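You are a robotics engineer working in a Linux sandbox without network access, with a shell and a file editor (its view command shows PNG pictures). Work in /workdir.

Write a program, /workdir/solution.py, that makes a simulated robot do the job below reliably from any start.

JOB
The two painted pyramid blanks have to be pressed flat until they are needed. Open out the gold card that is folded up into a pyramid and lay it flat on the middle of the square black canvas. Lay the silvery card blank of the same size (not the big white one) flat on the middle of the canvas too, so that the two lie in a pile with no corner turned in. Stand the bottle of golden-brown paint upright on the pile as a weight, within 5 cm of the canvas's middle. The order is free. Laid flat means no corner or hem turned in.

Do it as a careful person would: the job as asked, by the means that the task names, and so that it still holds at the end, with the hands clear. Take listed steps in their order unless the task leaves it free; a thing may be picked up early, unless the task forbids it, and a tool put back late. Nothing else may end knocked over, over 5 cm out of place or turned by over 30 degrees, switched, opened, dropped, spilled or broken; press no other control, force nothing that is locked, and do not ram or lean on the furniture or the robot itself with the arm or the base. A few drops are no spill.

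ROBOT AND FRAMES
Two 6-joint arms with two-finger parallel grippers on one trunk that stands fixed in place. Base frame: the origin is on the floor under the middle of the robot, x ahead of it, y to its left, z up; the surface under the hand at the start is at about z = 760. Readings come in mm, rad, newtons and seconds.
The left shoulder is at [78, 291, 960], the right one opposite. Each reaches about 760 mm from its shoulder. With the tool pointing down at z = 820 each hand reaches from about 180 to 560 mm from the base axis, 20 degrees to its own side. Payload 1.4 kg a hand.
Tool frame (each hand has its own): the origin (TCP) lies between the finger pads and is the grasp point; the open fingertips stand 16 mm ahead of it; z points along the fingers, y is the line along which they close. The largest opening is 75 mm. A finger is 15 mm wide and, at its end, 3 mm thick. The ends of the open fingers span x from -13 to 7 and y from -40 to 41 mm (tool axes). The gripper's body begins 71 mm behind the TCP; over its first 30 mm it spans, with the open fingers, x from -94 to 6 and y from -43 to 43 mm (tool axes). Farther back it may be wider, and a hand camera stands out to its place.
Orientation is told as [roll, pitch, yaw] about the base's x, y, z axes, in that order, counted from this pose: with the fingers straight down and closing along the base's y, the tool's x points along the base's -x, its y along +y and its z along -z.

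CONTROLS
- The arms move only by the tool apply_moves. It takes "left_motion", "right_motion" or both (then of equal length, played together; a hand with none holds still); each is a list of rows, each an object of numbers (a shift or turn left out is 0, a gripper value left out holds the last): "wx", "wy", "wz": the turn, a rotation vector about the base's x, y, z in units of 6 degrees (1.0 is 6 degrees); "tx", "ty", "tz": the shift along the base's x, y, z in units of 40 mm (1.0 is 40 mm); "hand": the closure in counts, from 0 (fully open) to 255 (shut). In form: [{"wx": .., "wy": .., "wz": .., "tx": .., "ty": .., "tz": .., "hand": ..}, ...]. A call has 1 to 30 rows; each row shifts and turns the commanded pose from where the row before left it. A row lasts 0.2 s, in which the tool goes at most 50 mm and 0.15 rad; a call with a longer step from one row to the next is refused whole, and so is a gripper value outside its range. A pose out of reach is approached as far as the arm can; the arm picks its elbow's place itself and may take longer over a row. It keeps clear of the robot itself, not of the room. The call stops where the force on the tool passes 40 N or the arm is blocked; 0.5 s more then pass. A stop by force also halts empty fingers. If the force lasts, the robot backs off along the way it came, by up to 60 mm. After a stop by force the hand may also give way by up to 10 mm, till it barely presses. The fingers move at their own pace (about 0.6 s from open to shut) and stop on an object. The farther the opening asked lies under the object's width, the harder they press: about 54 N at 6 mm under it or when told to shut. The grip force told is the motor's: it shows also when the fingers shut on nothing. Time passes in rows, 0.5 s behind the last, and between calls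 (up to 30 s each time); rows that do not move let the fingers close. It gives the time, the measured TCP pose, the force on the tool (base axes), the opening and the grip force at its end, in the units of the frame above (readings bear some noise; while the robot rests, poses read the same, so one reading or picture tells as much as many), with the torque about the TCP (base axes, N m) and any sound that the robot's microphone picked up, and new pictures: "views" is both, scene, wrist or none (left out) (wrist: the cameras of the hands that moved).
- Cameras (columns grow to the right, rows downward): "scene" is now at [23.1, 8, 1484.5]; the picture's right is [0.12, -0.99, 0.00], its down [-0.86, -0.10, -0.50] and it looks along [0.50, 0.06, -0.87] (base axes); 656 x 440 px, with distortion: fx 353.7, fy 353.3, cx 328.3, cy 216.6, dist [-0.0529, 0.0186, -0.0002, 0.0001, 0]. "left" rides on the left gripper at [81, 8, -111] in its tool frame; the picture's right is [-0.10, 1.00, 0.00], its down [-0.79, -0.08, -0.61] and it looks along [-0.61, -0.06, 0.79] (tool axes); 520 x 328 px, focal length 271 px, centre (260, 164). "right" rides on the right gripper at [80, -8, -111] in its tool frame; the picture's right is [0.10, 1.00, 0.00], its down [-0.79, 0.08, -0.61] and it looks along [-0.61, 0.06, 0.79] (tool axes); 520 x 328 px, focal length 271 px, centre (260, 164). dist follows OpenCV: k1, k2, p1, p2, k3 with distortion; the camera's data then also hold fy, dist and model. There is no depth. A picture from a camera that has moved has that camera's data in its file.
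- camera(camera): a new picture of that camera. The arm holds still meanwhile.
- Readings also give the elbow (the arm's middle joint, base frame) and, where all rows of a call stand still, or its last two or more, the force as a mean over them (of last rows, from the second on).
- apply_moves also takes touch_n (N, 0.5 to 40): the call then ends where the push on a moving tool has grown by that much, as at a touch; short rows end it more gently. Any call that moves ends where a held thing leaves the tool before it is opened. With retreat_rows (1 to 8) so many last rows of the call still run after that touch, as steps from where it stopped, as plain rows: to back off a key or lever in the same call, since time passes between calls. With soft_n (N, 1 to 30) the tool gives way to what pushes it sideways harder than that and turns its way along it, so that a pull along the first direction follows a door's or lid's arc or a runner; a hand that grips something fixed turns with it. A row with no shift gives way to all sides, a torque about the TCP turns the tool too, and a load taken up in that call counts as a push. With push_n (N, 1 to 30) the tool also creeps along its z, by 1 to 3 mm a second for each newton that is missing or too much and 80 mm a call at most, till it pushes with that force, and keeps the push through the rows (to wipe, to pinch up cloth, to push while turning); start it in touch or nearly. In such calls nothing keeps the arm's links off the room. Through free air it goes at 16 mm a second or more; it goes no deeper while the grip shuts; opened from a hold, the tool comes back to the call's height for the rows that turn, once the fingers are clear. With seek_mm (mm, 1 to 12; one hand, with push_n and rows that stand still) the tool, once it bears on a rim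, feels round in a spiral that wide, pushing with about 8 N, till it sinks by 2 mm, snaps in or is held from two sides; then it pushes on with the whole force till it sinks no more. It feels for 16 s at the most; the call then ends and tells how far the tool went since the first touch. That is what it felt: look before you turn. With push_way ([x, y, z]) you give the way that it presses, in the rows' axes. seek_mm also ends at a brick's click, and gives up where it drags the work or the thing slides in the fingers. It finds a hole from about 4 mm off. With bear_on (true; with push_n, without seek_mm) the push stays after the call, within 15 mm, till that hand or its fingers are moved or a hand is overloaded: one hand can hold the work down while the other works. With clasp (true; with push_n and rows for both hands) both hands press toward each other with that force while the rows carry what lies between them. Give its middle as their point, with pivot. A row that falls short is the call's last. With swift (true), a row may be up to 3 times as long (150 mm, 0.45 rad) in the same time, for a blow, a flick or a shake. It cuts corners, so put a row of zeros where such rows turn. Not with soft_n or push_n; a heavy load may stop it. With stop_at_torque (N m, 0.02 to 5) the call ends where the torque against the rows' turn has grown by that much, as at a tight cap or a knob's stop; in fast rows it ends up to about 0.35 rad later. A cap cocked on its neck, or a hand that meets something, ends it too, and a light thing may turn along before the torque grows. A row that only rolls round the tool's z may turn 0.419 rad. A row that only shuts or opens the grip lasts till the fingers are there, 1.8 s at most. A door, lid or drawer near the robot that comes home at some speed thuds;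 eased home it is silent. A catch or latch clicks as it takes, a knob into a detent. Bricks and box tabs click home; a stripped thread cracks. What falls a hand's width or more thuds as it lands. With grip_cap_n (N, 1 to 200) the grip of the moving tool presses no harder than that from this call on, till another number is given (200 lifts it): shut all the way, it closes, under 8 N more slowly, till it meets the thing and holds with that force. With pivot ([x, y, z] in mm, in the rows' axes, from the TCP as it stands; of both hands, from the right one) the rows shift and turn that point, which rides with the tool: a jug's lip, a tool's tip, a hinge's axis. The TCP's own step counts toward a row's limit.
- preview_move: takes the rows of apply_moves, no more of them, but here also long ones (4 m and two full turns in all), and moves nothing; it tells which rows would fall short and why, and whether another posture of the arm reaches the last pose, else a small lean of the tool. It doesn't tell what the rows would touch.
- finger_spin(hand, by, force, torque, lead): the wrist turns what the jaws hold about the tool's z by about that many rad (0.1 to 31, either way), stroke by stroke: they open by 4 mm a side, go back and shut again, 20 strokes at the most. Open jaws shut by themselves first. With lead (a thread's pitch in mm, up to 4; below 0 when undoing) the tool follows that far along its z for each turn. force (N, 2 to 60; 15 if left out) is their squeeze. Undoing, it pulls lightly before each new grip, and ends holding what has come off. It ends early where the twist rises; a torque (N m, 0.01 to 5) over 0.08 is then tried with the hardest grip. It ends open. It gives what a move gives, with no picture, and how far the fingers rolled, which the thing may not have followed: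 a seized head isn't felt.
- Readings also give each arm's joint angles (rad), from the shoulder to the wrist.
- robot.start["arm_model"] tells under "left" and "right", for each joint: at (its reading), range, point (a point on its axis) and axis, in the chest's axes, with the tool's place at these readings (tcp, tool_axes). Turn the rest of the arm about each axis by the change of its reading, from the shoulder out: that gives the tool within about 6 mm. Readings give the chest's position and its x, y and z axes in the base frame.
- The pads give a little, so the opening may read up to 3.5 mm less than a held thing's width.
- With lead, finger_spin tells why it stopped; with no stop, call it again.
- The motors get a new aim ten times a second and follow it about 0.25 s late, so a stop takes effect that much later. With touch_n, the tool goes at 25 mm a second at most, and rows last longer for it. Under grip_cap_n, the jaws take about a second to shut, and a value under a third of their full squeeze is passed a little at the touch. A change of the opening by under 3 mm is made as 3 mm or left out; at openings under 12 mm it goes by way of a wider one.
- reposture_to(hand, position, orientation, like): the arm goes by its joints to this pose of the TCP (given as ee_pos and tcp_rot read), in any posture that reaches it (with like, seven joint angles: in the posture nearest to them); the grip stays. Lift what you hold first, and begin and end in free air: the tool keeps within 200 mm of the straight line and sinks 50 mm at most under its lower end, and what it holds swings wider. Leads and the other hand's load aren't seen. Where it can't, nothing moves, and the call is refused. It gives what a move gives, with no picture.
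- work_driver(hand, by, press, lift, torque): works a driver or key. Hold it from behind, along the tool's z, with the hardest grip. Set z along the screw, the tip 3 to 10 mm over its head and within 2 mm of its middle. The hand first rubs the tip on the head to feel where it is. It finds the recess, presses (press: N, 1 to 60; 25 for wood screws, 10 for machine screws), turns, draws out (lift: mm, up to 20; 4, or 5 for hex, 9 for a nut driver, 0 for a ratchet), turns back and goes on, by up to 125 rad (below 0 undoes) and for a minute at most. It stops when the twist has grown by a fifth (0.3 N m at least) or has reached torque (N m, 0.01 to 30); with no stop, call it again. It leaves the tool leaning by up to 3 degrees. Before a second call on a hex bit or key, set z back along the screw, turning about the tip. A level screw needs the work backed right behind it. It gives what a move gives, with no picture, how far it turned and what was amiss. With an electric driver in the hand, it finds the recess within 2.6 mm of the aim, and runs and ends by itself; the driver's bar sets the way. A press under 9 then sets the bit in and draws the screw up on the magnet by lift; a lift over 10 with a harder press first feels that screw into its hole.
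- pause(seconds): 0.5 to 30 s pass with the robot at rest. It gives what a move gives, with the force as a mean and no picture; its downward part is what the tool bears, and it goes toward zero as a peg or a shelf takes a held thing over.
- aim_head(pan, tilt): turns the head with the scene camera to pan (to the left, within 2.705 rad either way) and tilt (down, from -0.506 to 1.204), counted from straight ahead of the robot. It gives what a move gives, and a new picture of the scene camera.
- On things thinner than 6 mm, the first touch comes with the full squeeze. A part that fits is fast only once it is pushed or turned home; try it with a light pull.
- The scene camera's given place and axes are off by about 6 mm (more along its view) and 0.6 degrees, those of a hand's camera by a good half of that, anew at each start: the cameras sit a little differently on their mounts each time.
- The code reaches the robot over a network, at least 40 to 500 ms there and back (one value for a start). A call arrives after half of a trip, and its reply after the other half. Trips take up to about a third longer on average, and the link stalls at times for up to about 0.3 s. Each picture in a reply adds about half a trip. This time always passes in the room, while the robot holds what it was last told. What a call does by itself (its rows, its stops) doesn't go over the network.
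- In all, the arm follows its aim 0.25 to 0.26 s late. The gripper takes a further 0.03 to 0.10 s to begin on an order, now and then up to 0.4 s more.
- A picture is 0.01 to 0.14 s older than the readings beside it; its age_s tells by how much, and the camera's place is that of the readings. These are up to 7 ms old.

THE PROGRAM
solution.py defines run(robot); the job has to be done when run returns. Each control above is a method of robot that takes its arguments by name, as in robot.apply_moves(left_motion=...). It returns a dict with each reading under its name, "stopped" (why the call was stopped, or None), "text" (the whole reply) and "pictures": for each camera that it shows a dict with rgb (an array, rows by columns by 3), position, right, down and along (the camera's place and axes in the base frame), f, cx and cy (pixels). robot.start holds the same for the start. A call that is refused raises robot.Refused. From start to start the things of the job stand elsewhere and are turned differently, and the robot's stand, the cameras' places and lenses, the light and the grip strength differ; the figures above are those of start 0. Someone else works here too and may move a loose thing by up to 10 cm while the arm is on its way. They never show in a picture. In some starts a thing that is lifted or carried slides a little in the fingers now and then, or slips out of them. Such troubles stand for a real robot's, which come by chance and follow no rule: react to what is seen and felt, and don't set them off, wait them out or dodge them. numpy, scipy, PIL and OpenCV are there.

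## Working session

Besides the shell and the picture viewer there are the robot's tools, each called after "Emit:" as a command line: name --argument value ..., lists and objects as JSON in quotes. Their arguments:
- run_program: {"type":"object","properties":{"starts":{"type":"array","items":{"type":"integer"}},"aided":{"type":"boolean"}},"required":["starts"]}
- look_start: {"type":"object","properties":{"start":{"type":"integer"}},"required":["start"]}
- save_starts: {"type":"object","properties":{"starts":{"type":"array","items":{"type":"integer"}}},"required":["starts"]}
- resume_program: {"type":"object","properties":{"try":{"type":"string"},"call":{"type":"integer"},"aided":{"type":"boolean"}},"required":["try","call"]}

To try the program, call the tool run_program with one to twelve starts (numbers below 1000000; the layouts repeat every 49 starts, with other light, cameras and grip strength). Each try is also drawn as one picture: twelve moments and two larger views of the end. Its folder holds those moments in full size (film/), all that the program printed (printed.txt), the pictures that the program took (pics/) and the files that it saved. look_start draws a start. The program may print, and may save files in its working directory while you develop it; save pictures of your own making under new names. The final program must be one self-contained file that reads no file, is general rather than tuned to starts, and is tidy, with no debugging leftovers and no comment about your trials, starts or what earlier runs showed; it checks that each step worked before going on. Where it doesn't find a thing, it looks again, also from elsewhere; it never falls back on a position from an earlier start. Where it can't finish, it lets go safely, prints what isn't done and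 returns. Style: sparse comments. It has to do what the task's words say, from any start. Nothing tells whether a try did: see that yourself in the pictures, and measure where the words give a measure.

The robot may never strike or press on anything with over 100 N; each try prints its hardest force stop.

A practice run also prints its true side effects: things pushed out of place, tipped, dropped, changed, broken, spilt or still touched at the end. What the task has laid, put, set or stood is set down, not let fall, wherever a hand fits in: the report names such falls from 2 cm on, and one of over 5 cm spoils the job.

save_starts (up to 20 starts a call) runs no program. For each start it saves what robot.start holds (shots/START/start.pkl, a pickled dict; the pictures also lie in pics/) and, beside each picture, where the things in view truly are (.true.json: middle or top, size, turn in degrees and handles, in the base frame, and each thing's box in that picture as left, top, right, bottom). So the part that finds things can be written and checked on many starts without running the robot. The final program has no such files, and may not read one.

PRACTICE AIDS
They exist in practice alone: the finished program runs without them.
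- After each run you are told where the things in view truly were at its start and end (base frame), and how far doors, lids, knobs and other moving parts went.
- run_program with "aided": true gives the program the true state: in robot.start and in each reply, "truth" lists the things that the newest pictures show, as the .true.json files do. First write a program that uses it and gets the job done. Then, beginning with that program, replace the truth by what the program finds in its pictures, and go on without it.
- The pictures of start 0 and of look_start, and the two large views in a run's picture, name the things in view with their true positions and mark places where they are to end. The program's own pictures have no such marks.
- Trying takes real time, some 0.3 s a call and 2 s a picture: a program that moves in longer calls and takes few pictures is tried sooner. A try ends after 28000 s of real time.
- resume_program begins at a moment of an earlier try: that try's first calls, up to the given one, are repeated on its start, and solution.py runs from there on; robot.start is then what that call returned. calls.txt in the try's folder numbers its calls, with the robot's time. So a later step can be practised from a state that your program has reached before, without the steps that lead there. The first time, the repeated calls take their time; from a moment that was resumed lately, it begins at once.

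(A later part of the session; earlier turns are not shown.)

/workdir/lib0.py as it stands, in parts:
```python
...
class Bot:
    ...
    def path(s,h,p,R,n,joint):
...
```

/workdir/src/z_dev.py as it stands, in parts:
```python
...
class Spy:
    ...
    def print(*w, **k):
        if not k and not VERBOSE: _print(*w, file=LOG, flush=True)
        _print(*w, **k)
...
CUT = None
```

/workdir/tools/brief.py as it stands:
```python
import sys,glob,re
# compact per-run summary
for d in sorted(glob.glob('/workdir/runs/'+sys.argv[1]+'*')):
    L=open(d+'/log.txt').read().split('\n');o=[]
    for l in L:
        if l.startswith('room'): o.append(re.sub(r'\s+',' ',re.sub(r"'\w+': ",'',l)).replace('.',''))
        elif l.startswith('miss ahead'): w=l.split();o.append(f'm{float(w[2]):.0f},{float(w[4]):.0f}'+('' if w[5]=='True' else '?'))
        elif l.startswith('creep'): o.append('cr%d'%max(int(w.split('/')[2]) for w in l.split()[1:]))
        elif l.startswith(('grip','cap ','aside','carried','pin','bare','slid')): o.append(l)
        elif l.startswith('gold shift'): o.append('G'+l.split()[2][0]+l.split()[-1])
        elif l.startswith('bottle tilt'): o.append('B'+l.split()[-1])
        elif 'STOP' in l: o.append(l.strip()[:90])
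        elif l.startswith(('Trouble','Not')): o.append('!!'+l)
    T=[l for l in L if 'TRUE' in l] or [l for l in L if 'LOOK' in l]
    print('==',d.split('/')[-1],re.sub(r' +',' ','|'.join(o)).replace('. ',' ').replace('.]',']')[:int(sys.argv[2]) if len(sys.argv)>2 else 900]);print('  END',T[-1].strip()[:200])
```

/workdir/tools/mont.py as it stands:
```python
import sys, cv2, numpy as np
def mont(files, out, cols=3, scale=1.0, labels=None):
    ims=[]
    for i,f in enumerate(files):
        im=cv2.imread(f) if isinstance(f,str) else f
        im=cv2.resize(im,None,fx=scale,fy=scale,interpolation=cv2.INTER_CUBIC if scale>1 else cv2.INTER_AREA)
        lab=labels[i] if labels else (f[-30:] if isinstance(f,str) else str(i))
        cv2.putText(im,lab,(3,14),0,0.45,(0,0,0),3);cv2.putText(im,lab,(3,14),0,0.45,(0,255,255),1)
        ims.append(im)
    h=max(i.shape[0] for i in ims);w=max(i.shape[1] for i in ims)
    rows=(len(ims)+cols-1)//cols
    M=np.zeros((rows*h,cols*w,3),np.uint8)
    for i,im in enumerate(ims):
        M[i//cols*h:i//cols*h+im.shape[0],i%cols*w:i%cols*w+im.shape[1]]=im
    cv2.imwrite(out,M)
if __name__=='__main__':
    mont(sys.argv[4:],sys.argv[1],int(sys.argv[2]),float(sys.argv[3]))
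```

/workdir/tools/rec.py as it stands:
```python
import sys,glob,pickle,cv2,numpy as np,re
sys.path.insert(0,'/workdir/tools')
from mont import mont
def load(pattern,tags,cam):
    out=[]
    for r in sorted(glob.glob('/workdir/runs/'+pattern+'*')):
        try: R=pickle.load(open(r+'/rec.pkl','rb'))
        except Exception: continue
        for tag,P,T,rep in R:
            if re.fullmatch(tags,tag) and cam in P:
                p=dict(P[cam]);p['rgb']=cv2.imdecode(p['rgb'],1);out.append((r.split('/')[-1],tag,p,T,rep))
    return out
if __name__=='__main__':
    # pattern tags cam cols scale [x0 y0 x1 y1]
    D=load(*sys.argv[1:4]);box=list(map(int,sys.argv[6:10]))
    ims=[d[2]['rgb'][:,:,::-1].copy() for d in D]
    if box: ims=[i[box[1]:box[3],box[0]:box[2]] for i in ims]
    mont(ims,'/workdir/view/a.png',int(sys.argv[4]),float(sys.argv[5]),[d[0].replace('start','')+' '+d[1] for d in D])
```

View /workdir/runs/025_start80/film.png

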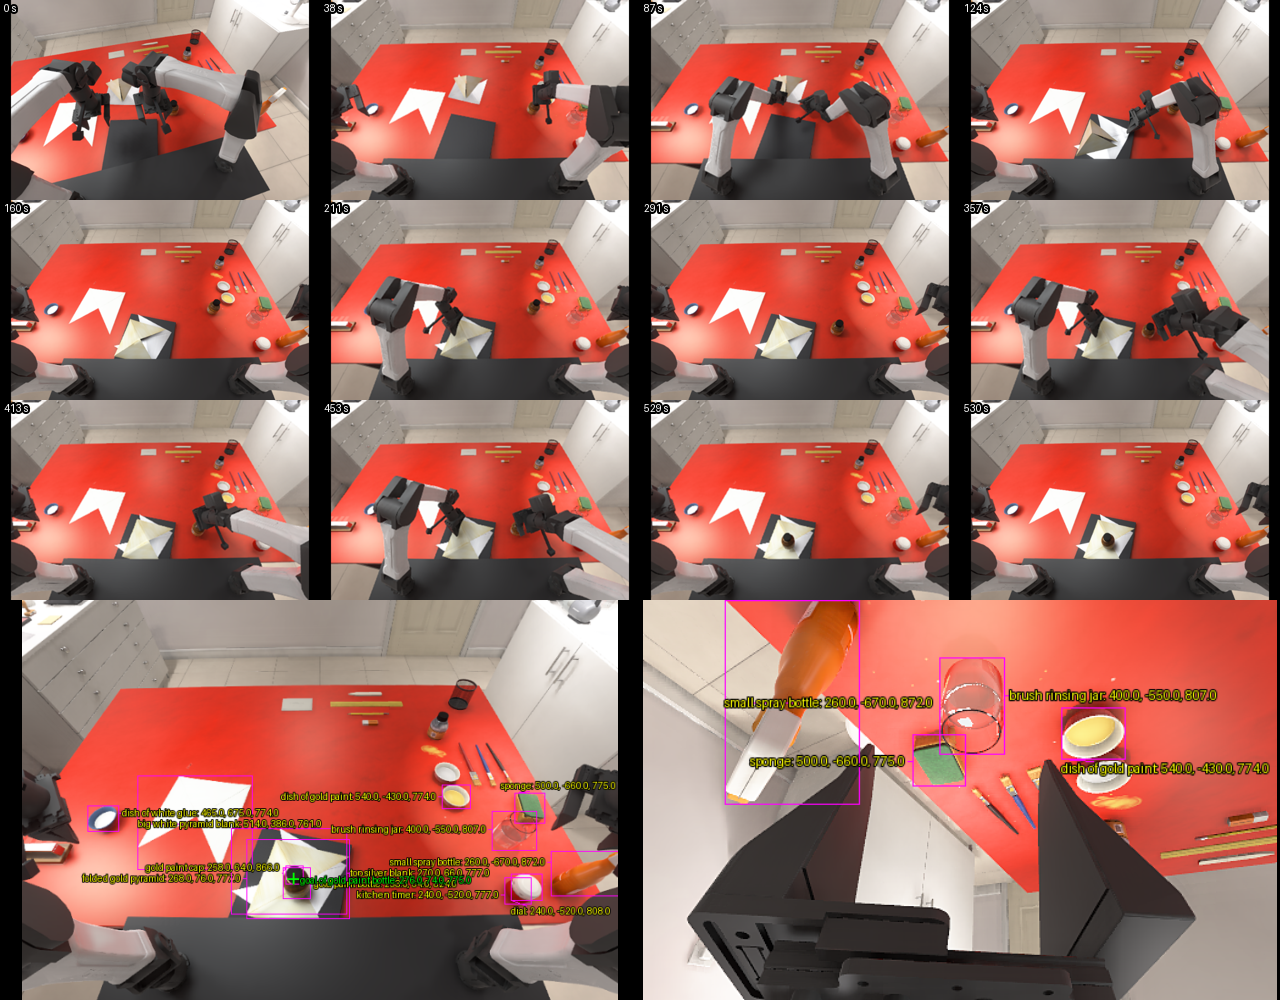

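```bash
cd /workdir; grep -B3 -A3 "STOP" runs/025_start80/log.txt | cut -c1-330; sed -n 160,170p runs/025_start80/calls.txt; python - <<'E'
import sys;sys.path[:0]=['/workdir/tools','/workdir/src']
from tfind import *
for run,tag,p,T,rep in load('025_start80','take_bottle','right'):
    b=T['gold paint bottle'];print(rep['t'],rep['right_ee_pos'],np.round(rep['right_joint angles'],2),b['centre'],b['foot_top_z'])
E
```

```text
bottle tilt 30 miss [-5.  0.  0.] 0.82
bottle tilt 30 miss [ 0.  0. -2.] 0.83
cap 35.6
  STOP call 167 stopped in row 9 (right hand): the held thing left the tool; the commanded pose is now the measured one 
bottle over 0.0 40.2 top 798.0
Trouble: the bottle was not brought all the way
[172] LOOK can [272.  68.  78.] sil [7, 18, 59, 0] gold [-10, -6, 254, 25] bot [47, -218, 760] [0.6  0.61 0.69 0.59 0.56]
--
bottle tilt 30 miss [-5. -2. -1.] 0.84
bottle tilt 30 miss [-1.  0. -1.] 0.82
cap 36.4
  STOP call 237 stopped in row 9 (right hand): the held thing left the tool; the commanded pose is now the measured one 
bottle over 0.0 39.6 top 798.0
Trouble: the bottle was not brought all the way
[242] LOOK can [269.  68.  78.] sil [11, 11, 59, 0] gold [-8, -13, 255, 22] bot [38, -218, 760] [0.6  0.6  0.68 0.59 0.56]
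160 308.8 s apply_moves
161 312.3 s apply_moves
162 314.9 s apply_moves
163 317.3 s apply_moves
164 319.2 s apply_moves
165 320.7 s apply_moves
166 322.8 s apply_moves
167 325.9 s apply_moves
168 327.8 s apply_moves
169 329.5 s apply_moves
170 334.8 s apply_moves
18.0 [337.9, -215.5, 978.9] [ 0.29 -0.25  0.    2.09  0.77  1.56 -0.01] [410.0, -191.0, 807.0] [760.0, 854.0]
20.6 [366.4, -200.2, 897.4] [ 0.32 -0.04  0.    2.24  0.43  1.58  0.01] [410.0, -191.0, 807.0] [760.0, 854.0]
23.0 [396.8, -193.5, 863.3] [0.3  0.14 0.   2.2  0.29 1.57 0.01] [410.0, -191.0, 807.0] [760.0, 854.0]
24.7 [402.5, -193.5, 846.5] [0.3  0.19 0.   2.22 0.22 1.57 0.  ] [410.0, -191.0, 807.0] [760.0, 854.0]
220.7 [384.2, -313.3, 978.8] [-0.04 -0.11  0.    1.98  0.75  1.57  0.  ] [462.0, -317.0, 807.0] [760.0, 854.0]
223.3 [419.5, -307.1, 896.2] [-0.02  0.1   0.    2.1   0.42  1.58  0.02] [462.0, -317.0, 807.0] [760.0, 854.0]
225.7 [444.5, -313.0, 865.4] [-0.03  0.24  0.    2.06  0.32  1.57  0.01] [462.0, -317.0, 807.0] [760.0, 854.0]
227.7 [455.6, -317.9, 847.2] [-0.04  0.31  0.    2.05  0.26  1.57  0.  ] [462.0, -317.0, 807.0] [760.0, 854.0]
261.2 [221.5, -1.1, 991.9] [ 1.08 -0.04  0.    1.86  0.82  1.57  0.  ] [260.0, 73.0, 824.0] [777.0, 871.0]
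263.8 [234.9, 27.4, 922.7] [1.08 0.11 0.   1.98 0.54 1.57 0.01] [260.0, 73.0, 824.0] [777.0, 871.0]
266.2 [249.5, 48.5, 889.0] [ 1.07  0.24  0.    1.96  0.42  1.57 -0.  ] [260.0, 73.0, 824.0] [777.0, 871.0]
268.2 [259.5, 56.9, 867.3] [ 1.06  0.32  0.    1.96  0.35  1.56 -0.01] [260.0, 73.0, 824.0] [777.0, 871.0]
312.3 [263.0, -225.8, 978.4] [ 0.35 -0.55  0.    2.27  0.89  1.56 -0.  ] [334.0, -198.0, 807.0] [760.0, 854.0]
314.9 [289.6, -209.9, 900.2] [ 0.38 -0.36  0.    2.48  0.52  1.58  0.03] [334.0, -198.0, 807.0] [760.0, 854.0]
317.3 [318.3, -204.1, 866.7] [ 0.35 -0.17  0.    2.48  0.31  1.57  0.  ] [334.0, -198.0, 807.0] [760.0, 854.0]
319.2 [325.2, -204.3, 845.1] [ 0.34 -0.08  0.    2.51  0.2   1.56 -0.  ] [334.0, -198.0, 807.0] [760.0, 854.0]
320.7 [329.2, -201.8, 846.7] [ 0.35 -0.07  0.    2.49  0.21  1.57 -0.  ] [334.0, -198.0, 807.0] [760.0, 854.0]
357.3 [250.1, -189.6, 975.7] [ 0.53 -0.54  0.    2.28  0.87  1.58  0.  ] [318.0, -148.0, 807.0] [760.0, 854.0]
359.9 [281.1, -168.2, 893.7] [ 0.55 -0.3   0.    2.47  0.46  1.59  0.02] [318.0, -148.0, 807.0] [760.0, 854.0]
362.3 [306.5, -154.9, 864.5] [ 0.53 -0.12  0.    2.46  0.29  1.57  0.  ] [318.0, -148.0, 807.0] [760.0, 854.0]
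364.0 [309.2, -155.3, 848.6] [ 0.52 -0.07  0.    2.49  0.21  1.57  0.  ] [318.0, -148.0, 807.0] [760.0, 854.0]
365.5 [312.1, -156.7, 847.8] [ 0.51 -0.06  0.    2.48  0.21  1.56 -0.01] [318.0, -148.0, 807.0] [760.0, 854.0]
398.2 [223.1, 2.4, 987.6] [ 1.08 -0.03  0.    1.87  0.79  1.58  0.01] [265.0, 72.0, 824.0] [777.0, 871.0]
400.8 [243.0, 23.6, 924.3] [ 1.06  0.11  0.    1.97  0.55  1.57 -0.01] [265.0, 72.0, 824.0] [777.0, 871.0]
403.1 [257.3, 47.0, 887.4] [ 1.05  0.25  0.    1.96  0.41  1.57 -0.01] [265.0, 72.0, 824.0] [777.0, 871.0]
405.0 [263.2, 55.8, 868.2] [ 1.05  0.32  0.    1.95  0.35  1.57 -0.01] [265.0, 72.0, 824.0] [777.0, 871.0]
450.2 [259.0, -225.2, 977.2] [ 0.36 -0.57  0.    2.29  0.89  1.57  0.01] [332.0, -198.0, 807.0] [760.0, 854.0]
452.9 [289.5, -211.3, 895.9] [ 0.38 -0.36  0.    2.49  0.5   1.58  0.02] [332.0, -198.0, 807.0] [760.0, 854.0]
455.4 [317.9, -202.3, 868.2] [ 0.37 -0.18  0.    2.49  0.3   1.58  0.01] [332.0, -198.0, 807.0] [760.0, 854.0]
457.3 [322.2, -202.1, 844.6] [ 0.36 -0.09  0.    2.53  0.19  1.57  0.01] [332.0, -198.0, 807.0] [760.0, 854.0]
458.8 [325.1, -202.7, 846.5] [ 0.35 -0.09  0.    2.51  0.2   1.57 -0.  ] [332.0, -198.0, 807.0] [760.0, 854.0]
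495.8 [242.5, -191.4, 976.8] [ 0.54 -0.58  0.    2.29  0.89  1.57 -0.01] [307.0, -149.0, 807.0] [760.0, 854.0]
498.5 [269.0, -169.1, 891.2] [ 0.56 -0.34  0.    2.5   0.48  1.58  0.02] [307.0, -149.0, 807.0] [760.0, 854.0]
501.0 [295.1, -155.9, 866.6] [ 0.55 -0.16  0.    2.48  0.32  1.58  0.01] [307.0, -149.0, 807.0] [760.0, 854.0]
502.8 [299.0, -156.8, 845.4] [ 0.54 -0.1   0.    2.53  0.2   1.57 -0.01] [307.0, -149.0, 807.0] [760.0, 854.0]
504.3 [303.4, -154.3, 849.0] [ 0.54 -0.09  0.    2.5   0.22  1.57 -0.01] [307.0, -149.0, 807.0] [760.0, 854.0]
```

Emit:
run_program --starts '[100,102,104,105,106,110,112,117]' --aided true

```text
start 100: the program ran to its end; ended at 220 s after 132 calls; force stops 0; side effects: none; picture: runs/026_start100/film.png
truly, at the start (base frame, mm): folded gold pyramid middle [726.0, 192.0, 792.0], its own corners [[603.0, 200.0, 767.0], [603.0, 191.0, 767.0], [789.0, 82.0, 762.0], [795.0, 298.0, 762.0]], 73% lying open; middle of the canvas top [381.0, 165.0, 775.0], turned -99.0 degrees; top silver blank middle [672.0, 189.0, 764.0], its own corners [[774.0, 51.0, 764.0], [828.0, 260.0, 761.0], [615.0, 313.0, 767.0], [558.0, 109.0, 766.0]], 100% lying open; gold paint bottle middle [715.0, -106.0, 807.0], turned -68.0 degrees; black canvas panel middle [381.0, 165.0, 768.0], turned -99.0 degrees; big white pyramid blank middle [564.0, 486.0, 761.0], its own corners [[426.0, 644.0, 762.0], [361.0, 384.0, 761.0], [656.0, 336.0, 764.0], [698.0, 595.0, 765.0]], 100% lying open; dial middle [290.0, -420.0, 808.0], turned to 0.0 degrees (shut 0.0, open 355.0); kitchen timer middle [290.0, -420.0, 777.0], turned 100.0 degrees
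truly, at the end (base frame, mm): folded gold pyramid middle [393.0, 171.0, 777.0], its own corners [[229.0, 209.0, 778.0], [327.0, 16.0, 778.0], [519.0, 114.0, 781.0], [422.0, 306.0, 782.0]], 100% lying open; middle of the canvas top [365.0, 180.0, 775.0], turned -105.0 degrees; top silver blank middle [367.0, 174.0, 777.0], its own corners [[515.0, 88.0, 777.0], [481.0, 302.0, 777.0], [265.0, 265.0, 779.0], [294.0, 54.0, 780.0]], 100% lying open; gold paint bottle middle [375.0, 162.0, 824.0], turned 16.0 degrees; small spray bottle middle [310.0, -570.0, 872.0], turned 110.0 degrees; dial middle [290.0, -420.0, 808.0], turned to 0.0 degrees (shut 0.0, open 355.0); kitchen timer middle [290.0, -420.0, 777.0], turned 100.0 degrees; brush rinsing jar middle [450.0, -450.0, 807.0], turned 90.0 degrees; gold paint cap middle [375.0, 162.0, 866.0], turned 16.0 degrees; sponge middle [550.0, -560.0, 775.0]; black canvas panel middle [365.0, 180.0, 768.0], turned -105.0 degrees; big white pyramid blank middle [564.0, 486.0, 761.0], its own corners [[426.0, 644.0, 762.0], [361.0, 384.0, 761.0], [656.0, 336.0, 764.0], [698.0, 595.0, 765.0]], 100% lying open
truly, parts that move: dial turns from 0 (shut) to 355 (open) degrees: 0 at the start, 0 to 0 on the way, 0 at the end
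Done.

start 102: the program ran to its end; ended at 261 s after 142 calls; force stops 0; side effects: none; picture: runs/026_start102/film.png
truly, at the start (base frame, mm): folded gold pyramid middle [676.0, 92.0, 792.0], its own corners [[553.0, 100.0, 767.0], [553.0, 91.0, 767.0], [739.0, -18.0, 762.0], [745.0, 198.0, 762.0]], 73% lying open; middle of the canvas top [296.0, 1.0, 775.0], turned 78.0 degrees; top silver blank middle [622.0, 89.0, 764.0], its own corners [[724.0, -49.0, 764.0], [778.0, 160.0, 761.0], [565.0, 214.0, 767.0], [508.0, 9.0, 766.0]], 100% lying open; gold paint bottle middle [543.0, -156.0, 807.0], turned -41.0 degrees; black canvas panel middle [296.0, 1.0, 768.0], turned 78.0 degrees; gold paint cap middle [543.0, -156.0, 849.0], turned -41.0 degrees; big white pyramid blank middle [514.0, 386.0, 761.0], its own corners [[375.0, 544.0, 762.0], [311.0, 284.0, 761.0], [606.0, 236.0, 764.0], [648.0, 495.0, 765.0]], 100% lying open; dial middle [240.0, -520.0, 808.0], turned to 0.0 degrees (shut 0.0, open 355.0); dish of gold paint middle [540.0, -430.0, 774.0], turned 90.0 degrees; kitchen timer middle [240.0, -520.0, 777.0], turned 100.0 degrees
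truly, at the end (base frame, mm): folded gold pyramid middle [290.0, -1.0, 777.0], its own corners [[166.0, -114.0, 776.0], [380.0, -143.0, 778.0], [408.0, 70.0, 781.0], [195.0, 99.0, 783.0]], 100% lying open; middle of the canvas top [293.0, 1.0, 775.0], turned 78.0 degrees; top silver blank middle [282.0, -12.0, 777.0], its own corners [[445.0, 41.0, 777.0], [263.0, 159.0, 778.0], [145.0, -26.0, 778.0], [321.0, -146.0, 779.0]], 100% lying open; gold paint bottle middle [294.0, -28.0, 824.0], turned -4.0 degrees; dial middle [240.0, -520.0, 808.0], turned to 0.0 degrees (shut 0.0, open 355.0); small spray bottle trigger middle [271.0, -699.0, 940.0], turned to -0.0 degrees (shut 0.0, open 20.0); kitchen timer middle [240.0, -520.0, 777.0], turned 100.0 degrees; small spray bottle middle [260.0, -670.0, 872.0], turned 110.0 degrees; brush rinsing jar middle [400.0, -550.0, 807.0], turned 90.0 degrees; dish of gold paint middle [540.0, -430.0, 774.0], turned 90.0 degrees; big white pyramid blank middle [514.0, 386.0, 761.0], its own corners [[375.0, 544.0, 762.0], [311.0, 284.0, 761.0], [606.0, 236.0, 764.0], [648.0, 495.0, 765.0]], 100% lying open; dish of white glue middle [465.0, 675.0, 774.0], turned 90.0 degrees; sponge middle [500.0, -660.0, 775.0]
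truly, parts that move: dial turns from 0 (shut) to 355 (open) degrees: 0 at the start, 0 to 0 on the way, 0 at the end; small spray bottle trigger turns from 0 (shut) to 20 (open) degrees: -0 at the start, -0 to -0 on the way, -0 at the end
Done.

start 104: the program ran to its end; ended at 207 s after 117 calls; force stops 0; side effects: none; picture: runs/026_start104/film.png
truly, at the start (base frame, mm): folded gold pyramid middle [726.0, 42.0, 792.0], its own corners [[603.0, 50.0, 767.0], [603.0, 41.0, 767.0], [789.0, -68.0, 762.0], [795.0, 148.0, 762.0]], 73% lying open; middle of the canvas top [327.0, 16.0, 775.0], turned 95.0 degrees; top silver blank middle [672.0, 39.0, 764.0], its own corners [[774.0, -99.0, 764.0], [828.0, 110.0, 761.0], [615.0, 164.0, 767.0], [558.0, -41.0, 766.0]], 100% lying open; gold paint bottle middle [647.0, -166.0, 807.0], turned 160.0 degrees; black canvas panel middle [327.0, 16.0, 768.0], turned 95.0 degrees; gold paint cap middle [647.0, -166.0, 849.0], turned 160.0 degrees; big white pyramid blank middle [564.0, 336.0, 761.0], its own corners [[425.0, 494.0, 762.0], [361.0, 234.0, 761.0], [656.0, 186.0, 764.0], [698.0, 445.0, 765.0]], 100% lying open
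truly, at the end (base frame, mm): folded gold pyramid middle [333.0, 18.0, 777.0], its own corners [[181.0, -53.0, 778.0], [377.0, -145.0, 779.0], [467.0, 50.0, 782.0], [273.0, 141.0, 782.0]], 100% lying open; middle of the canvas top [327.0, 16.0, 775.0], turned 95.0 degrees; top silver blank middle [317.0, 6.0, 776.0], its own corners [[482.0, 52.0, 777.0], [306.0, 177.0, 777.0], [181.0, -3.0, 779.0], [352.0, -130.0, 779.0]], 100% lying open; gold paint bottle middle [316.0, -1.0, 824.0], turned -163.0 degrees; dial middle [290.0, -570.0, 808.0], turned to 0.0 degrees (shut 0.0, open 355.0); kitchen timer middle [290.0, -570.0, 777.0], turned 100.0 degrees; small spray bottle middle [310.0, -720.0, 872.0], turned 110.0 degrees; brush rinsing jar middle [450.0, -600.0, 807.0], turned 90.0 degrees; strip of clear tape middle [423.0, 722.0, 809.0], its own corners [[451.0, 715.0, 808.0], [450.0, 734.0, 808.0], [394.0, 730.0, 810.0], [395.0, 711.0, 810.0]], 100% lying open; dish of white glue middle [515.0, 625.0, 774.0], turned 90.0 degrees; dish of gold paint middle [590.0, -480.0, 774.0], turned 90.0 degrees; tape rail middle [405.0, 770.0, 785.0], turned 90.0 degrees; big white pyramid blank middle [564.0, 336.0, 761.0], its own corners [[425.0, 494.0, 762.0], [361.0, 234.0, 761.0], [656.0, 186.0, 764.0], [698.0, 445.0, 765.0]], 100% lying open
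truly, parts that move: dial turns from 0 (shut) to 355 (open) degrees: 0 at the start, 0 to 0 on the way, 0 at the end
Done.

start 105: the program ran to its end; ended at 284 s after 146 calls; force stops 1, the hardest at 40 N; side effects: none; picture: runs/026_start105/film.png
truly, at the start (base frame, mm): folded gold pyramid middle [676.0, 92.0, 792.0], its own corners [[553.0, 100.0, 767.0], [553.0, 91.0, 767.0], [739.0, -18.0, 762.0], [745.0, 198.0, 762.0]], 73% lying open; middle of the canvas top [285.0, 1.0, 775.0], turned -1.0 degrees; top silver blank middle [622.0, 89.0, 764.0], its own corners [[724.0, -49.0, 764.0], [778.0, 160.0, 761.0], [565.0, 213.0, 767.0], [508.0, 9.0, 766.0]], 100% lying open; gold paint bottle middle [703.0, -250.0, 807.0], turned -13.0 degrees; black canvas panel middle [285.0, 1.0, 768.0], turned -1.0 degrees; big white pyramid blank middle [514.0, 386.0, 761.0], its own corners [[376.0, 544.0, 762.0], [311.0, 284.0, 761.0], [606.0, 236.0, 764.0], [648.0, 495.0, 765.0]], 100% lying open; dial middle [240.0, -520.0, 808.0], turned to 0.0 degrees (shut 0.0, open 355.0); dish of gold paint middle [540.0, -430.0, 774.0], turned 90.0 degrees; gold paint cap middle [703.0, -250.0, 849.0], turned -13.0 degrees
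truly, at the end (base frame, mm): folded gold pyramid middle [276.0, 10.0, 778.0], its own corners [[138.0, -87.0, 777.0], [347.0, -143.0, 778.0], [402.0, 65.0, 782.0], [194.0, 121.0, 782.0]], 100% lying open; middle of the canvas top [285.0, 1.0, 775.0], turned -1.0 degrees; top silver blank middle [273.0, -3.0, 776.0], its own corners [[434.0, 56.0, 777.0], [248.0, 167.0, 777.0], [137.0, -23.0, 778.0], [318.0, -136.0, 779.0]], 100% lying open; gold paint bottle middle [272.0, -17.0, 824.0], turned 50.0 degrees; dial middle [240.0, -520.0, 808.0], turned to 0.0 degrees (shut 0.0, open 355.0); small spray bottle trigger middle [270.0, -699.0, 940.0], turned to -0.0 degrees (shut 0.0, open 20.0); kitchen timer middle [240.0, -520.0, 777.0], turned 100.0 degrees; small spray bottle middle [260.0, -670.0, 872.0], turned 110.0 degrees; brush rinsing jar middle [400.0, -550.0, 807.0], turned 90.0 degrees; dish of gold paint middle [540.0, -430.0, 774.0], turned 90.0 degrees; big white pyramid blank middle [514.0, 386.0, 761.0], its own corners [[376.0, 544.0, 762.0], [311.0, 284.0, 761.0], [606.0, 236.0, 764.0], [648.0, 495.0, 765.0]], 100% lying open; dish of white glue middle [465.0, 675.0, 774.0], turned 90.0 degrees; sponge middle [500.0, -660.0, 775.0]
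truly, parts that move: dial turns from 0 (shut) to 355 (open) degrees: 0 at the start, 0 to 0 on the way, 0 at the end; small spray bottle trigger turns from 0 (shut) to 20 (open) degrees: -0 at the start, -0 to -0 on the way, -0 at the end
Trouble: a move was stopped
Done.

start 106: the program ran to its end; ended at 189 s after 115 calls; force stops 0; side effects: none; picture: runs/026_start106/film.png
truly, at the start (base frame, mm): folded gold pyramid middle [676.0, 142.0, 792.0], its own corners [[553.0, 150.0, 767.0], [553.0, 141.0, 767.0], [739.0, 32.0, 762.0], [745.0, 248.0, 762.0]], 73% lying open; middle of the canvas top [303.0, 25.0, 775.0], turned -81.0 degrees; top silver blank middle [622.0, 139.0, 764.0], its own corners [[724.0, 1.0, 764.0], [778.0, 210.0, 761.0], [565.0, 264.0, 767.0], [508.0, 59.0, 766.0]], 100% lying open; gold paint bottle middle [622.0, -195.0, 807.0], turned 167.0 degrees; black canvas panel middle [303.0, 25.0, 768.0], turned -81.0 degrees; dial middle [240.0, -470.0, 808.0], turned to 0.0 degrees (shut 0.0, open 355.0); kitchen timer middle [240.0, -470.0, 777.0], turned 100.0 degrees; big white pyramid blank middle [514.0, 436.0, 761.0], its own corners [[375.0, 594.0, 762.0], [311.0, 334.0, 761.0], [606.0, 286.0, 764.0], [648.0, 545.0, 765.0]], 100% lying open
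truly, at the end (base frame, mm): folded gold pyramid middle [306.0, 36.0, 777.0], its own corners [[143.0, -6.0, 780.0], [319.0, -131.0, 779.0], [444.0, 45.0, 781.0], [268.0, 169.0, 782.0]], 100% lying open; middle of the canvas top [303.0, 25.0, 775.0], turned -81.0 degrees; top silver blank middle [294.0, 3.0, 777.0], its own corners [[465.0, 0.0, 777.0], [332.0, 170.0, 777.0], [160.0, 33.0, 778.0], [288.0, -137.0, 780.0]], 100% lying open; gold paint bottle middle [305.0, 20.0, 824.0], turned -150.0 degrees; dial middle [240.0, -470.0, 808.0], turned to 0.0 degrees (shut 0.0, open 355.0); small spray bottle middle [260.0, -620.0, 872.0], turned 110.0 degrees; kitchen timer middle [240.0, -470.0, 777.0], turned 100.0 degrees; brush rinsing jar middle [400.0, -500.0, 807.0], turned 90.0 degrees; big white pyramid blank middle [514.0, 436.0, 761.0], its own corners [[375.0, 594.0, 762.0], [311.0, 334.0, 761.0], [606.0, 286.0, 764.0], [648.0, 545.0, 765.0]], 100% lying open; sponge middle [500.0, -610.0, 775.0]; dish of gold paint middle [540.0, -380.0, 774.0], turned 90.0 degrees; dish of white glue middle [465.0, 725.0, 774.0], turned 90.0 degrees
truly, parts that move: dial turns from 0 (shut) to 355 (open) degrees: 0 at the start, 0 to 0 on the way, 0 at the end
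Done.

start 110: the program ran to its end; ended at 254 s after 134 calls; force stops 0; side effects: none; picture: runs/026_start110/film.png
truly, at the start (base frame, mm): folded gold pyramid middle [676.0, 92.0, 792.0], its own corners [[553.0, 100.0, 767.0], [553.0, 91.0, 767.0], [739.0, -18.0, 762.0], [745.0, 198.0, 762.0]], 73% lying open; middle of the canvas top [269.0, 28.0, 775.0], turned 90.0 degrees; top silver blank middle [622.0, 89.0, 764.0], its own corners [[724.0, -49.0, 764.0], [778.0, 160.0, 761.0], [565.0, 214.0, 767.0], [508.0, 9.0, 766.0]], 100% lying open; gold paint bottle middle [485.0, -202.0, 807.0], turned -149.0 degrees; gold paint cap middle [485.0, -202.0, 849.0], turned -149.0 degrees; black canvas panel middle [269.0, 28.0, 768.0], turned 90.0 degrees; big white pyramid blank middle [514.0, 386.0, 761.0], its own corners [[375.0, 544.0, 762.0], [311.0, 284.0, 761.0], [606.0, 236.0, 764.0], [648.0, 495.0, 765.0]], 100% lying open; dish of gold paint middle [540.0, -430.0, 774.0], turned 90.0 degrees
truly, at the end (base frame, mm): folded gold pyramid middle [253.0, 30.0, 777.0], its own corners [[119.0, -72.0, 779.0], [330.0, -119.0, 779.0], [376.0, 92.0, 781.0], [166.0, 138.0, 781.0]], 100% lying open; middle of the canvas top [269.0, 28.0, 775.0], turned 90.0 degrees; top silver blank middle [254.0, 14.0, 777.0], its own corners [[408.0, 90.0, 777.0], [211.0, 180.0, 777.0], [121.0, -20.0, 778.0], [313.0, -113.0, 779.0]], 100% lying open; gold paint bottle middle [250.0, 31.0, 824.0], turned -104.0 degrees; small spray bottle trigger middle [271.0, -699.0, 940.0], turned to -0.0 degrees (shut 0.0, open 20.0); dial middle [240.0, -520.0, 808.0], turned to 0.0 degrees (shut 0.0, open 355.0); small spray bottle middle [260.0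, -670.0, 872.0], turned 110.0 degrees; kitchen timer middle [240.0, -520.0, 777.0], turned 100.0 degrees; brush rinsing jar middle [400.0, -550.0, 807.0], turned 90.0 degrees; big white pyramid blank middle [514.0, 386.0, 761.0], its own corners [[375.0, 544.0, 762.0], [311.0, 284.0, 761.0], [606.0, 236.0, 764.0], [648.0, 495.0, 765.0]], 100% lying open; dish of gold paint middle [540.0, -430.0, 774.0], turned 90.0 degrees; dish of white glue middle [465.0, 675.0, 774.0], turned 90.0 degrees; sponge middle [500.0, -660.0, 775.0]
truly, parts that move: dial turns from 0 (shut) to 355 (open) degrees: 0 at the start, 0 to 0 on the way, 0 at the end; small spray bottle trigger turns from 0 (shut) to 20 (open) degrees: -0 at the start, -0 to -0 on the way, -0 at the end
Done.

start 112: the program ran to its end; ended at 502 s after 270 calls; force stops 0; side effects: none; picture: runs/026_start112/film.png
truly, at the start (base frame, mm): folded gold pyramid middle [726.0, 142.0, 792.0], its own corners [[603.0, 150.0, 767.0], [603.0, 141.0, 767.0], [789.0, 32.0, 762.0], [795.0, 248.0, 762.0]], 73% lying open; middle of the canvas top [385.0, -37.0, 775.0], turned 88.0 degrees; top silver blank middle [672.0, 139.0, 764.0], its own corners [[774.0, 1.0, 764.0], [828.0, 210.0, 761.0], [615.0, 264.0, 767.0], [558.0, 59.0, 766.0]], 100% lying open; black canvas panel middle [385.0, -37.0, 768.0], turned 88.0 degrees; dial middle [290.0, -470.0, 808.0], turned to 0.0 degrees (shut 0.0, open 355.0); kitchen timer middle [290.0, -470.0, 777.0], turned 100.0 degrees; brush rinsing jar middle [450.0, -500.0, 807.0], turned 90.0 degrees; gold paint cap middle [691.0, -281.0, 849.0], turned -114.0 degrees; dish of gold paint middle [590.0, -380.0, 774.0], turned 90.0 degrees
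truly, at the end (base frame, mm): folded gold pyramid middle [779.0, 157.0, 789.0], its own corners [[656.0, 145.0, 760.0], [658.0, 128.0, 763.0], [863.0, 62.0, 761.0], [828.0, 275.0, 761.0]], 77% lying open; middle of the canvas top [385.0, -37.0, 775.0], turned 88.0 degrees; top silver blank middle [767.0, 150.0, 761.0], its own corners [[891.0, 32.0, 761.0], [907.0, 248.0, 761.0], [688.0, 263.0, 762.0], [668.0, 50.0, 763.0]], 100% lying open; gold paint bottle middle [691.0, -281.0, 807.0], turned -114.0 degrees; small spray bottle trigger middle [321.0, -649.0, 940.0], turned to -0.0 degrees (shut 0.0, open 20.0); dial middle [290.0, -470.0, 808.0], turned to 0.0 degrees (shut 0.0, open 355.0); small spray bottle middle [310.0, -620.0, 872.0], turned 110.0 degrees; kitchen timer middle [290.0, -470.0, 777.0], turned 100.0 degrees; brush rinsing jar middle [450.0, -500.0, 807.0], turned 90.0 degrees; big white pyramid blank middle [564.0, 436.0, 761.0], its own corners [[425.0, 594.0, 762.0], [361.0, 334.0, 761.0], [656.0, 286.0, 764.0], [698.0, 545.0, 765.0]], 100% lying open; sponge middle [550.0, -610.0, 775.0]
truly, parts that move: dial turns from 0 (shut) to 355 (open) degrees: 0 at the start, 0 to 0 on the way, 0 at the end; small spray bottle trigger turns from 0 (shut) to 20 (open) degrees: -0 at the start, -0 to -0 on the way, -0 at the end
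Trouble: the silver card's corner was missed
Trouble: the silver card's corner was missed
Trouble: the silver card's corner was missed
Trouble: the silver card's corner was missed
Trouble: the silver card's corner was missed
Trouble: a pose is out of reach
Trouble: a pose is out of reach
Trouble: a pose is out of reach
Not done: the gold card is not on the canvas's middle; the silver card is not on the canvas's middle; the gold card does not lie flat; the bottle does not stand on the canvas's middle

start 117: the program ran to its end; ended at 474 s after 255 calls; force stops 0; side effects: none; picture: runs/026_start117/film.png
truly, at the start (base frame, mm): folded gold pyramid middle [676.0, 192.0, 789.0], its own corners [[552.0, 202.0, 762.0], [551.0, 189.0, 763.0], [739.0, 82.0, 760.0], [745.0, 298.0, 760.0]], 75% lying open; middle of the canvas top [366.0, 4.0, 775.0], turned 90.0 degrees; top silver blank middle [622.0, 189.0, 761.0], its own corners [[724.0, 51.0, 761.0], [778.0, 260.0, 760.0], [565.0, 314.0, 763.0], [507.0, 109.0, 763.0]], 100% lying open; gold paint bottle middle [629.0, -228.0, 807.0], turned 117.0 degrees; black canvas panel middle [366.0, 4.0, 768.0], turned 90.0 degrees; dial middle [240.0, -420.0, 808.0], turned to 0.0 degrees (shut 0.0, open 355.0); gold paint cap middle [629.0, -228.0, 849.0], turned 117.0 degrees; kitchen timer middle [240.0, -420.0, 777.0], turned 100.0 degrees; dish of gold paint middle [540.0, -330.0, 774.0], turned 90.0 degrees; brush rinsing jar middle [400.0, -450.0, 807.0], turned 90.0 degrees; dish of silver paint middle [640.0, -330.0, 774.0], turned 90.0 degrees
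truly, at the end (base frame, mm): folded gold pyramid middle [377.0, 6.0, 778.0], its own corners [[209.0, 19.0, 779.0], [335.0, -156.0, 779.0], [510.0, -31.0, 782.0], [385.0, 144.0, 781.0]], 100% lying open; middle of the canvas top [366.0, 4.0, 775.0], turned 89.0 degrees; top silver blank middle [368.0, -14.0, 777.0], its own corners [[532.0, -66.0, 777.0], [452.0, 135.0, 777.0], [249.0, 53.0, 778.0], [323.0, -147.0, 780.0]], 100% lying open; gold paint bottle middle [359.0, 3.0, 824.0], turned -176.0 degrees; small spray bottle middle [260.0, -570.0, 872.0], turned 110.0 degrees; dial middle [240.0, -420.0, 808.0], turned to 0.0 degrees (shut 0.0, open 355.0); kitchen timer middle [240.0, -420.0, 777.0], turned 100.0 degrees; brush rinsing jar middle [400.0, -450.0, 807.0], turned 90.0 degrees; sponge middle [500.0, -560.0, 775.0]; big white pyramid blank middle [514.0, 486.0, 761.0], its own corners [[375.0, 644.0, 762.0], [311.0, 384.0, 761.0], [606.0, 336.0, 764.0], [648.0, 595.0, 765.0]], 100% lying open; dish of gold paint middle [540.0, -330.0, 774.0], turned 90.0 degrees
truly, parts that move: dial turns from 0 (shut) to 355 (open) degrees: 0 at the start, 0 to 0 on the way, 0 at the end
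Trouble: the bottle is not where it was
Trouble: the bottle is not where it was
Trouble: the bottle is not where it was
Trouble: the bottle is not where it was
Trouble: the bottle is not where it was
Trouble: the bottle is not where it was
Trouble: the bottle is not where it was
Done.
```

```bash
cd /workdir; python tools/brief.py 026 700 | sed 's/bare \[[^|]*|//g'
```

```text
== 026_start100 room [ 10 -10 0] az 39 bottle gap 92 [30 17 21 37 47 65] {29, 0, 16, 204, 34}|m28,-9|m10,-9|m14,-5|cr11|grip 1.4|carried 1.4|Gl0.63|pin [-48 -37 1] 30|Gr0.76|Gl0.58|slid [ -4 -36 0] [ 1 -33 1]|Gl0.55|B0.56|B0.55|B0.59|B0.53|B0.53|cap 36.0
  END TRUE can [365 180] sil [25 -4] c6 az 9 top 20 open 1.0 gold [  9 -19] c29 az -153 top 22 open 1.0 w [564 486] bot [ 10 -18] z 17.0 tilt 0
== 026_start102 room [0 0 0] az 33 bottle gap 19 [ 30 29 42 65 88 103] {40, 0, 38, 68, 20}|aside to [ 585 -255 760]|B0.64|B0.64|B0.7|B0.64|B0.65|cap 35.8|room [0 0 0] az 33 bottle gap 46 [30 30 52 76 86 98] {40, 0, 31, 59, 21}|m-16,17|m25,-10|m13,-5|cr22|grip 1.4|carried 1.4|Gl0.54|pin [-13 -71 1] 34|Gr0.58|Gl0.59|slid [-29 -57 0] [-25 -55 2]|Gl0.68|B0.65|B0.62|B0.69|B0.66|cap 35.8
  END TRUE can [293   1] sil [2 6] c17 az 57 top 19 open 1.0 gold [ -6 -24] c4 az -98 top 23 open 1.0 w [514 386] bot [  1 -29] z 17.0 tilt 0
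== 026_start104 room [0 0 0] az 27 bottle gap 34 [30 30 28 28 61 98] {37, 0, 37, 112, 18}|m10,-0|m15,-5|cr10|grip 1.5|carried 1.5|Gl0.67|pin [-24 -60 1] 33|Gr0.6|Gl0.58|slid [ 1 -30 0] [ 4 -29 0]|Gl0.64|B0.63|B0.64|B0.74|B0.69|B0.68|cap 36.0
  END TRUE can [327  16] sil [5 8] c14 az 55 top 19 open 1.0 gold [ -3 -18] c6 az -115 top 22 open 1.0 w [564 336] bot [-11 -17] z 17.0 tilt 0
== 026_start105 room [0 0 0] az 34 bottle gap 157 [ 30 24 23 63 76 102] {36, 0, 22, 71, 21}|m6,0|m16,-6|STOP call 31 stopped in row 2 (right hand): the force on the tool passed its limit at 40 N|!!Trouble: a move was stopped|room [0 0 0] az 34 bottle gap 149 [ 30 24 23 47 82 103] {36, 0, 24, 74, 20}|m4,0|m16,-5|cr20|grip 1.5|carried 1.4|Gl0.68|pin [-13 -59 1] 31|Gr0.69|Gl0.54|slid [ 5 -34 0] [ 5 -32 0]|Gl0.6|B0.6|B0.51|B0.79|B0.6|B0.57|cap 36.0
  END TRUE can [285   1] sil [ 1 15] c13 az 59 top 19 open 1.0 gold [-15 -12] c13 az -105 top 22 open 1.0 w [514 386] bot [-13 -18] z 17.0 tilt 0
== 026_start106 room [10 0 0] az 38 bottle gap 98 [30 30 30 53 73 85] {40, 0, 15, 58, 22}|m2,3|m13,-4|cr11|grip 1.5|carried 1.5|Gl0.54|Gl0.64|slid [ 8 -12 0] [ 6 -10 -0]|Gl0.58|B0.62|B0.6|B0.69|B0.64|B0.71|cap 35.5
  END TRUE can [303  25] sil [ 9 -9] c24 az 38 top 20 open 1.0 gold [-9 -6] c11 az -125 top 22 open 1.0 w [514 436] bot [ 2 -5] z 17.0 tilt 0
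== 026_start110 room [0 0 0] az 35 bottle gap -44 [ 30 29 24 69 97 111] {35, 0, 16, 117, 20}|aside to [ 525 -255 760]|B0.67|B0.67|B0.82|B0.83|cap 36.3|room [0 0 0] az 35 bottle gap -28 [ 30 25 25 58 71 109] {35, 0, 15, 113, 20}|aside to [ 525 -270 760]|m27,-11|m17,-7|cr9|grip 1.5|carried 1.5|Gl0.65|pin [-13 -65 1] 30|Gr0.5|Gl0.54|slid [ 4 -31 0] [ 5 -27 -1]|Gl0.57|B0.68|B0.64|B0.81|B0.82|cap 36.3
  END TRUE can [269  28] sil [-4  6] c21 az 65 top 19 open 1.0 gold [-21 -19] c16 az -102 top 21 open 1.0 w [514 386] bot [-19   3] z 17.0 tilt 0
== 026_start112 room [40 0 0] az 35 bottle gap 186 [30 35 45 57 64 69] {44, 0, 15, 62, 16}|m1,-3|m14,-4|cr9|grip 0.0|!!Trouble: the silver card's corner was missed|room [0 0 0] az 34 bottle gap 187 [32 35 47 57 65 70] {46, 0, 15, 61, 16}|m19,-4|cr13|grip 0.0|!!Trouble: the silver card's corner was missed|room [0 0 0] az 33 bottle gap 180 [36 38 52 59 70 72] {45, 0, 15, 60, 18}|m17,-2|cr10|grip 0.0|!!Trouble: the silver card's corner was missed|room [0 0 0] az 33 bottle gap 176 [40 41 53 66 72 73] {50, 0, 15, 59, 18}|m18,-4|cr16|grip 0.0|!!Trouble: the silver card's corner was missed|room [0
  END TRUE can [385 -37] sil [404 184] c425 az -4 top 3 open 1.0 gold [396 195] c439 az -170 top 87 open 0.77 w [564 436] bot [ 306 -244] z 0.0 tilt 0
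== 026_start117 room [ 60 -10 0] az 37 bottle gap 170 [30 32 41 52 61 67] {54, 0, 15, 70, 32}|m19,-7|cr11|grip 1.6|carried 1.6|Gl0.53|pin [-51 -51 1] 32|Gr0.6|Gl0.6|slid [-19 -47 0] [-15 -48 1]|Gl0.53|B0.59|B0.47|!!Trouble: the bottle is not where it was|Gl0.54|B0.6|B0.46|!!Trouble: the bottle is not where it was|Gl0.54|B0.61|B0.46|!!Trouble: the bottle is not where it was|Gl0.52|B0.59|B0.49|!!Trouble: the bottle is not where it was|Gl0.55|B0.59|B0.48|!!Trouble: the bottle is not where it was|Gl0.55|B0.6|B0.49|!!Trouble: the bottle is not where it was|Gl0.58|slid [-12 12 0] [-9 13 0]|Gl0.54|B0.6|B0.47|!!Trouble: the bottle is not where it was|Gl0.53|B0.6|B0.53|B0.63|B0.54|B0.6|cap 35.
  END TRUE can [366   4] sil [ 24 -11] c18 az 22 top 20 open 1.0 gold [ -7 -10] c11 az -145 top 22 open 1.0 w [514 486] bot [-7 -1] z 17.0 tilt 0
```

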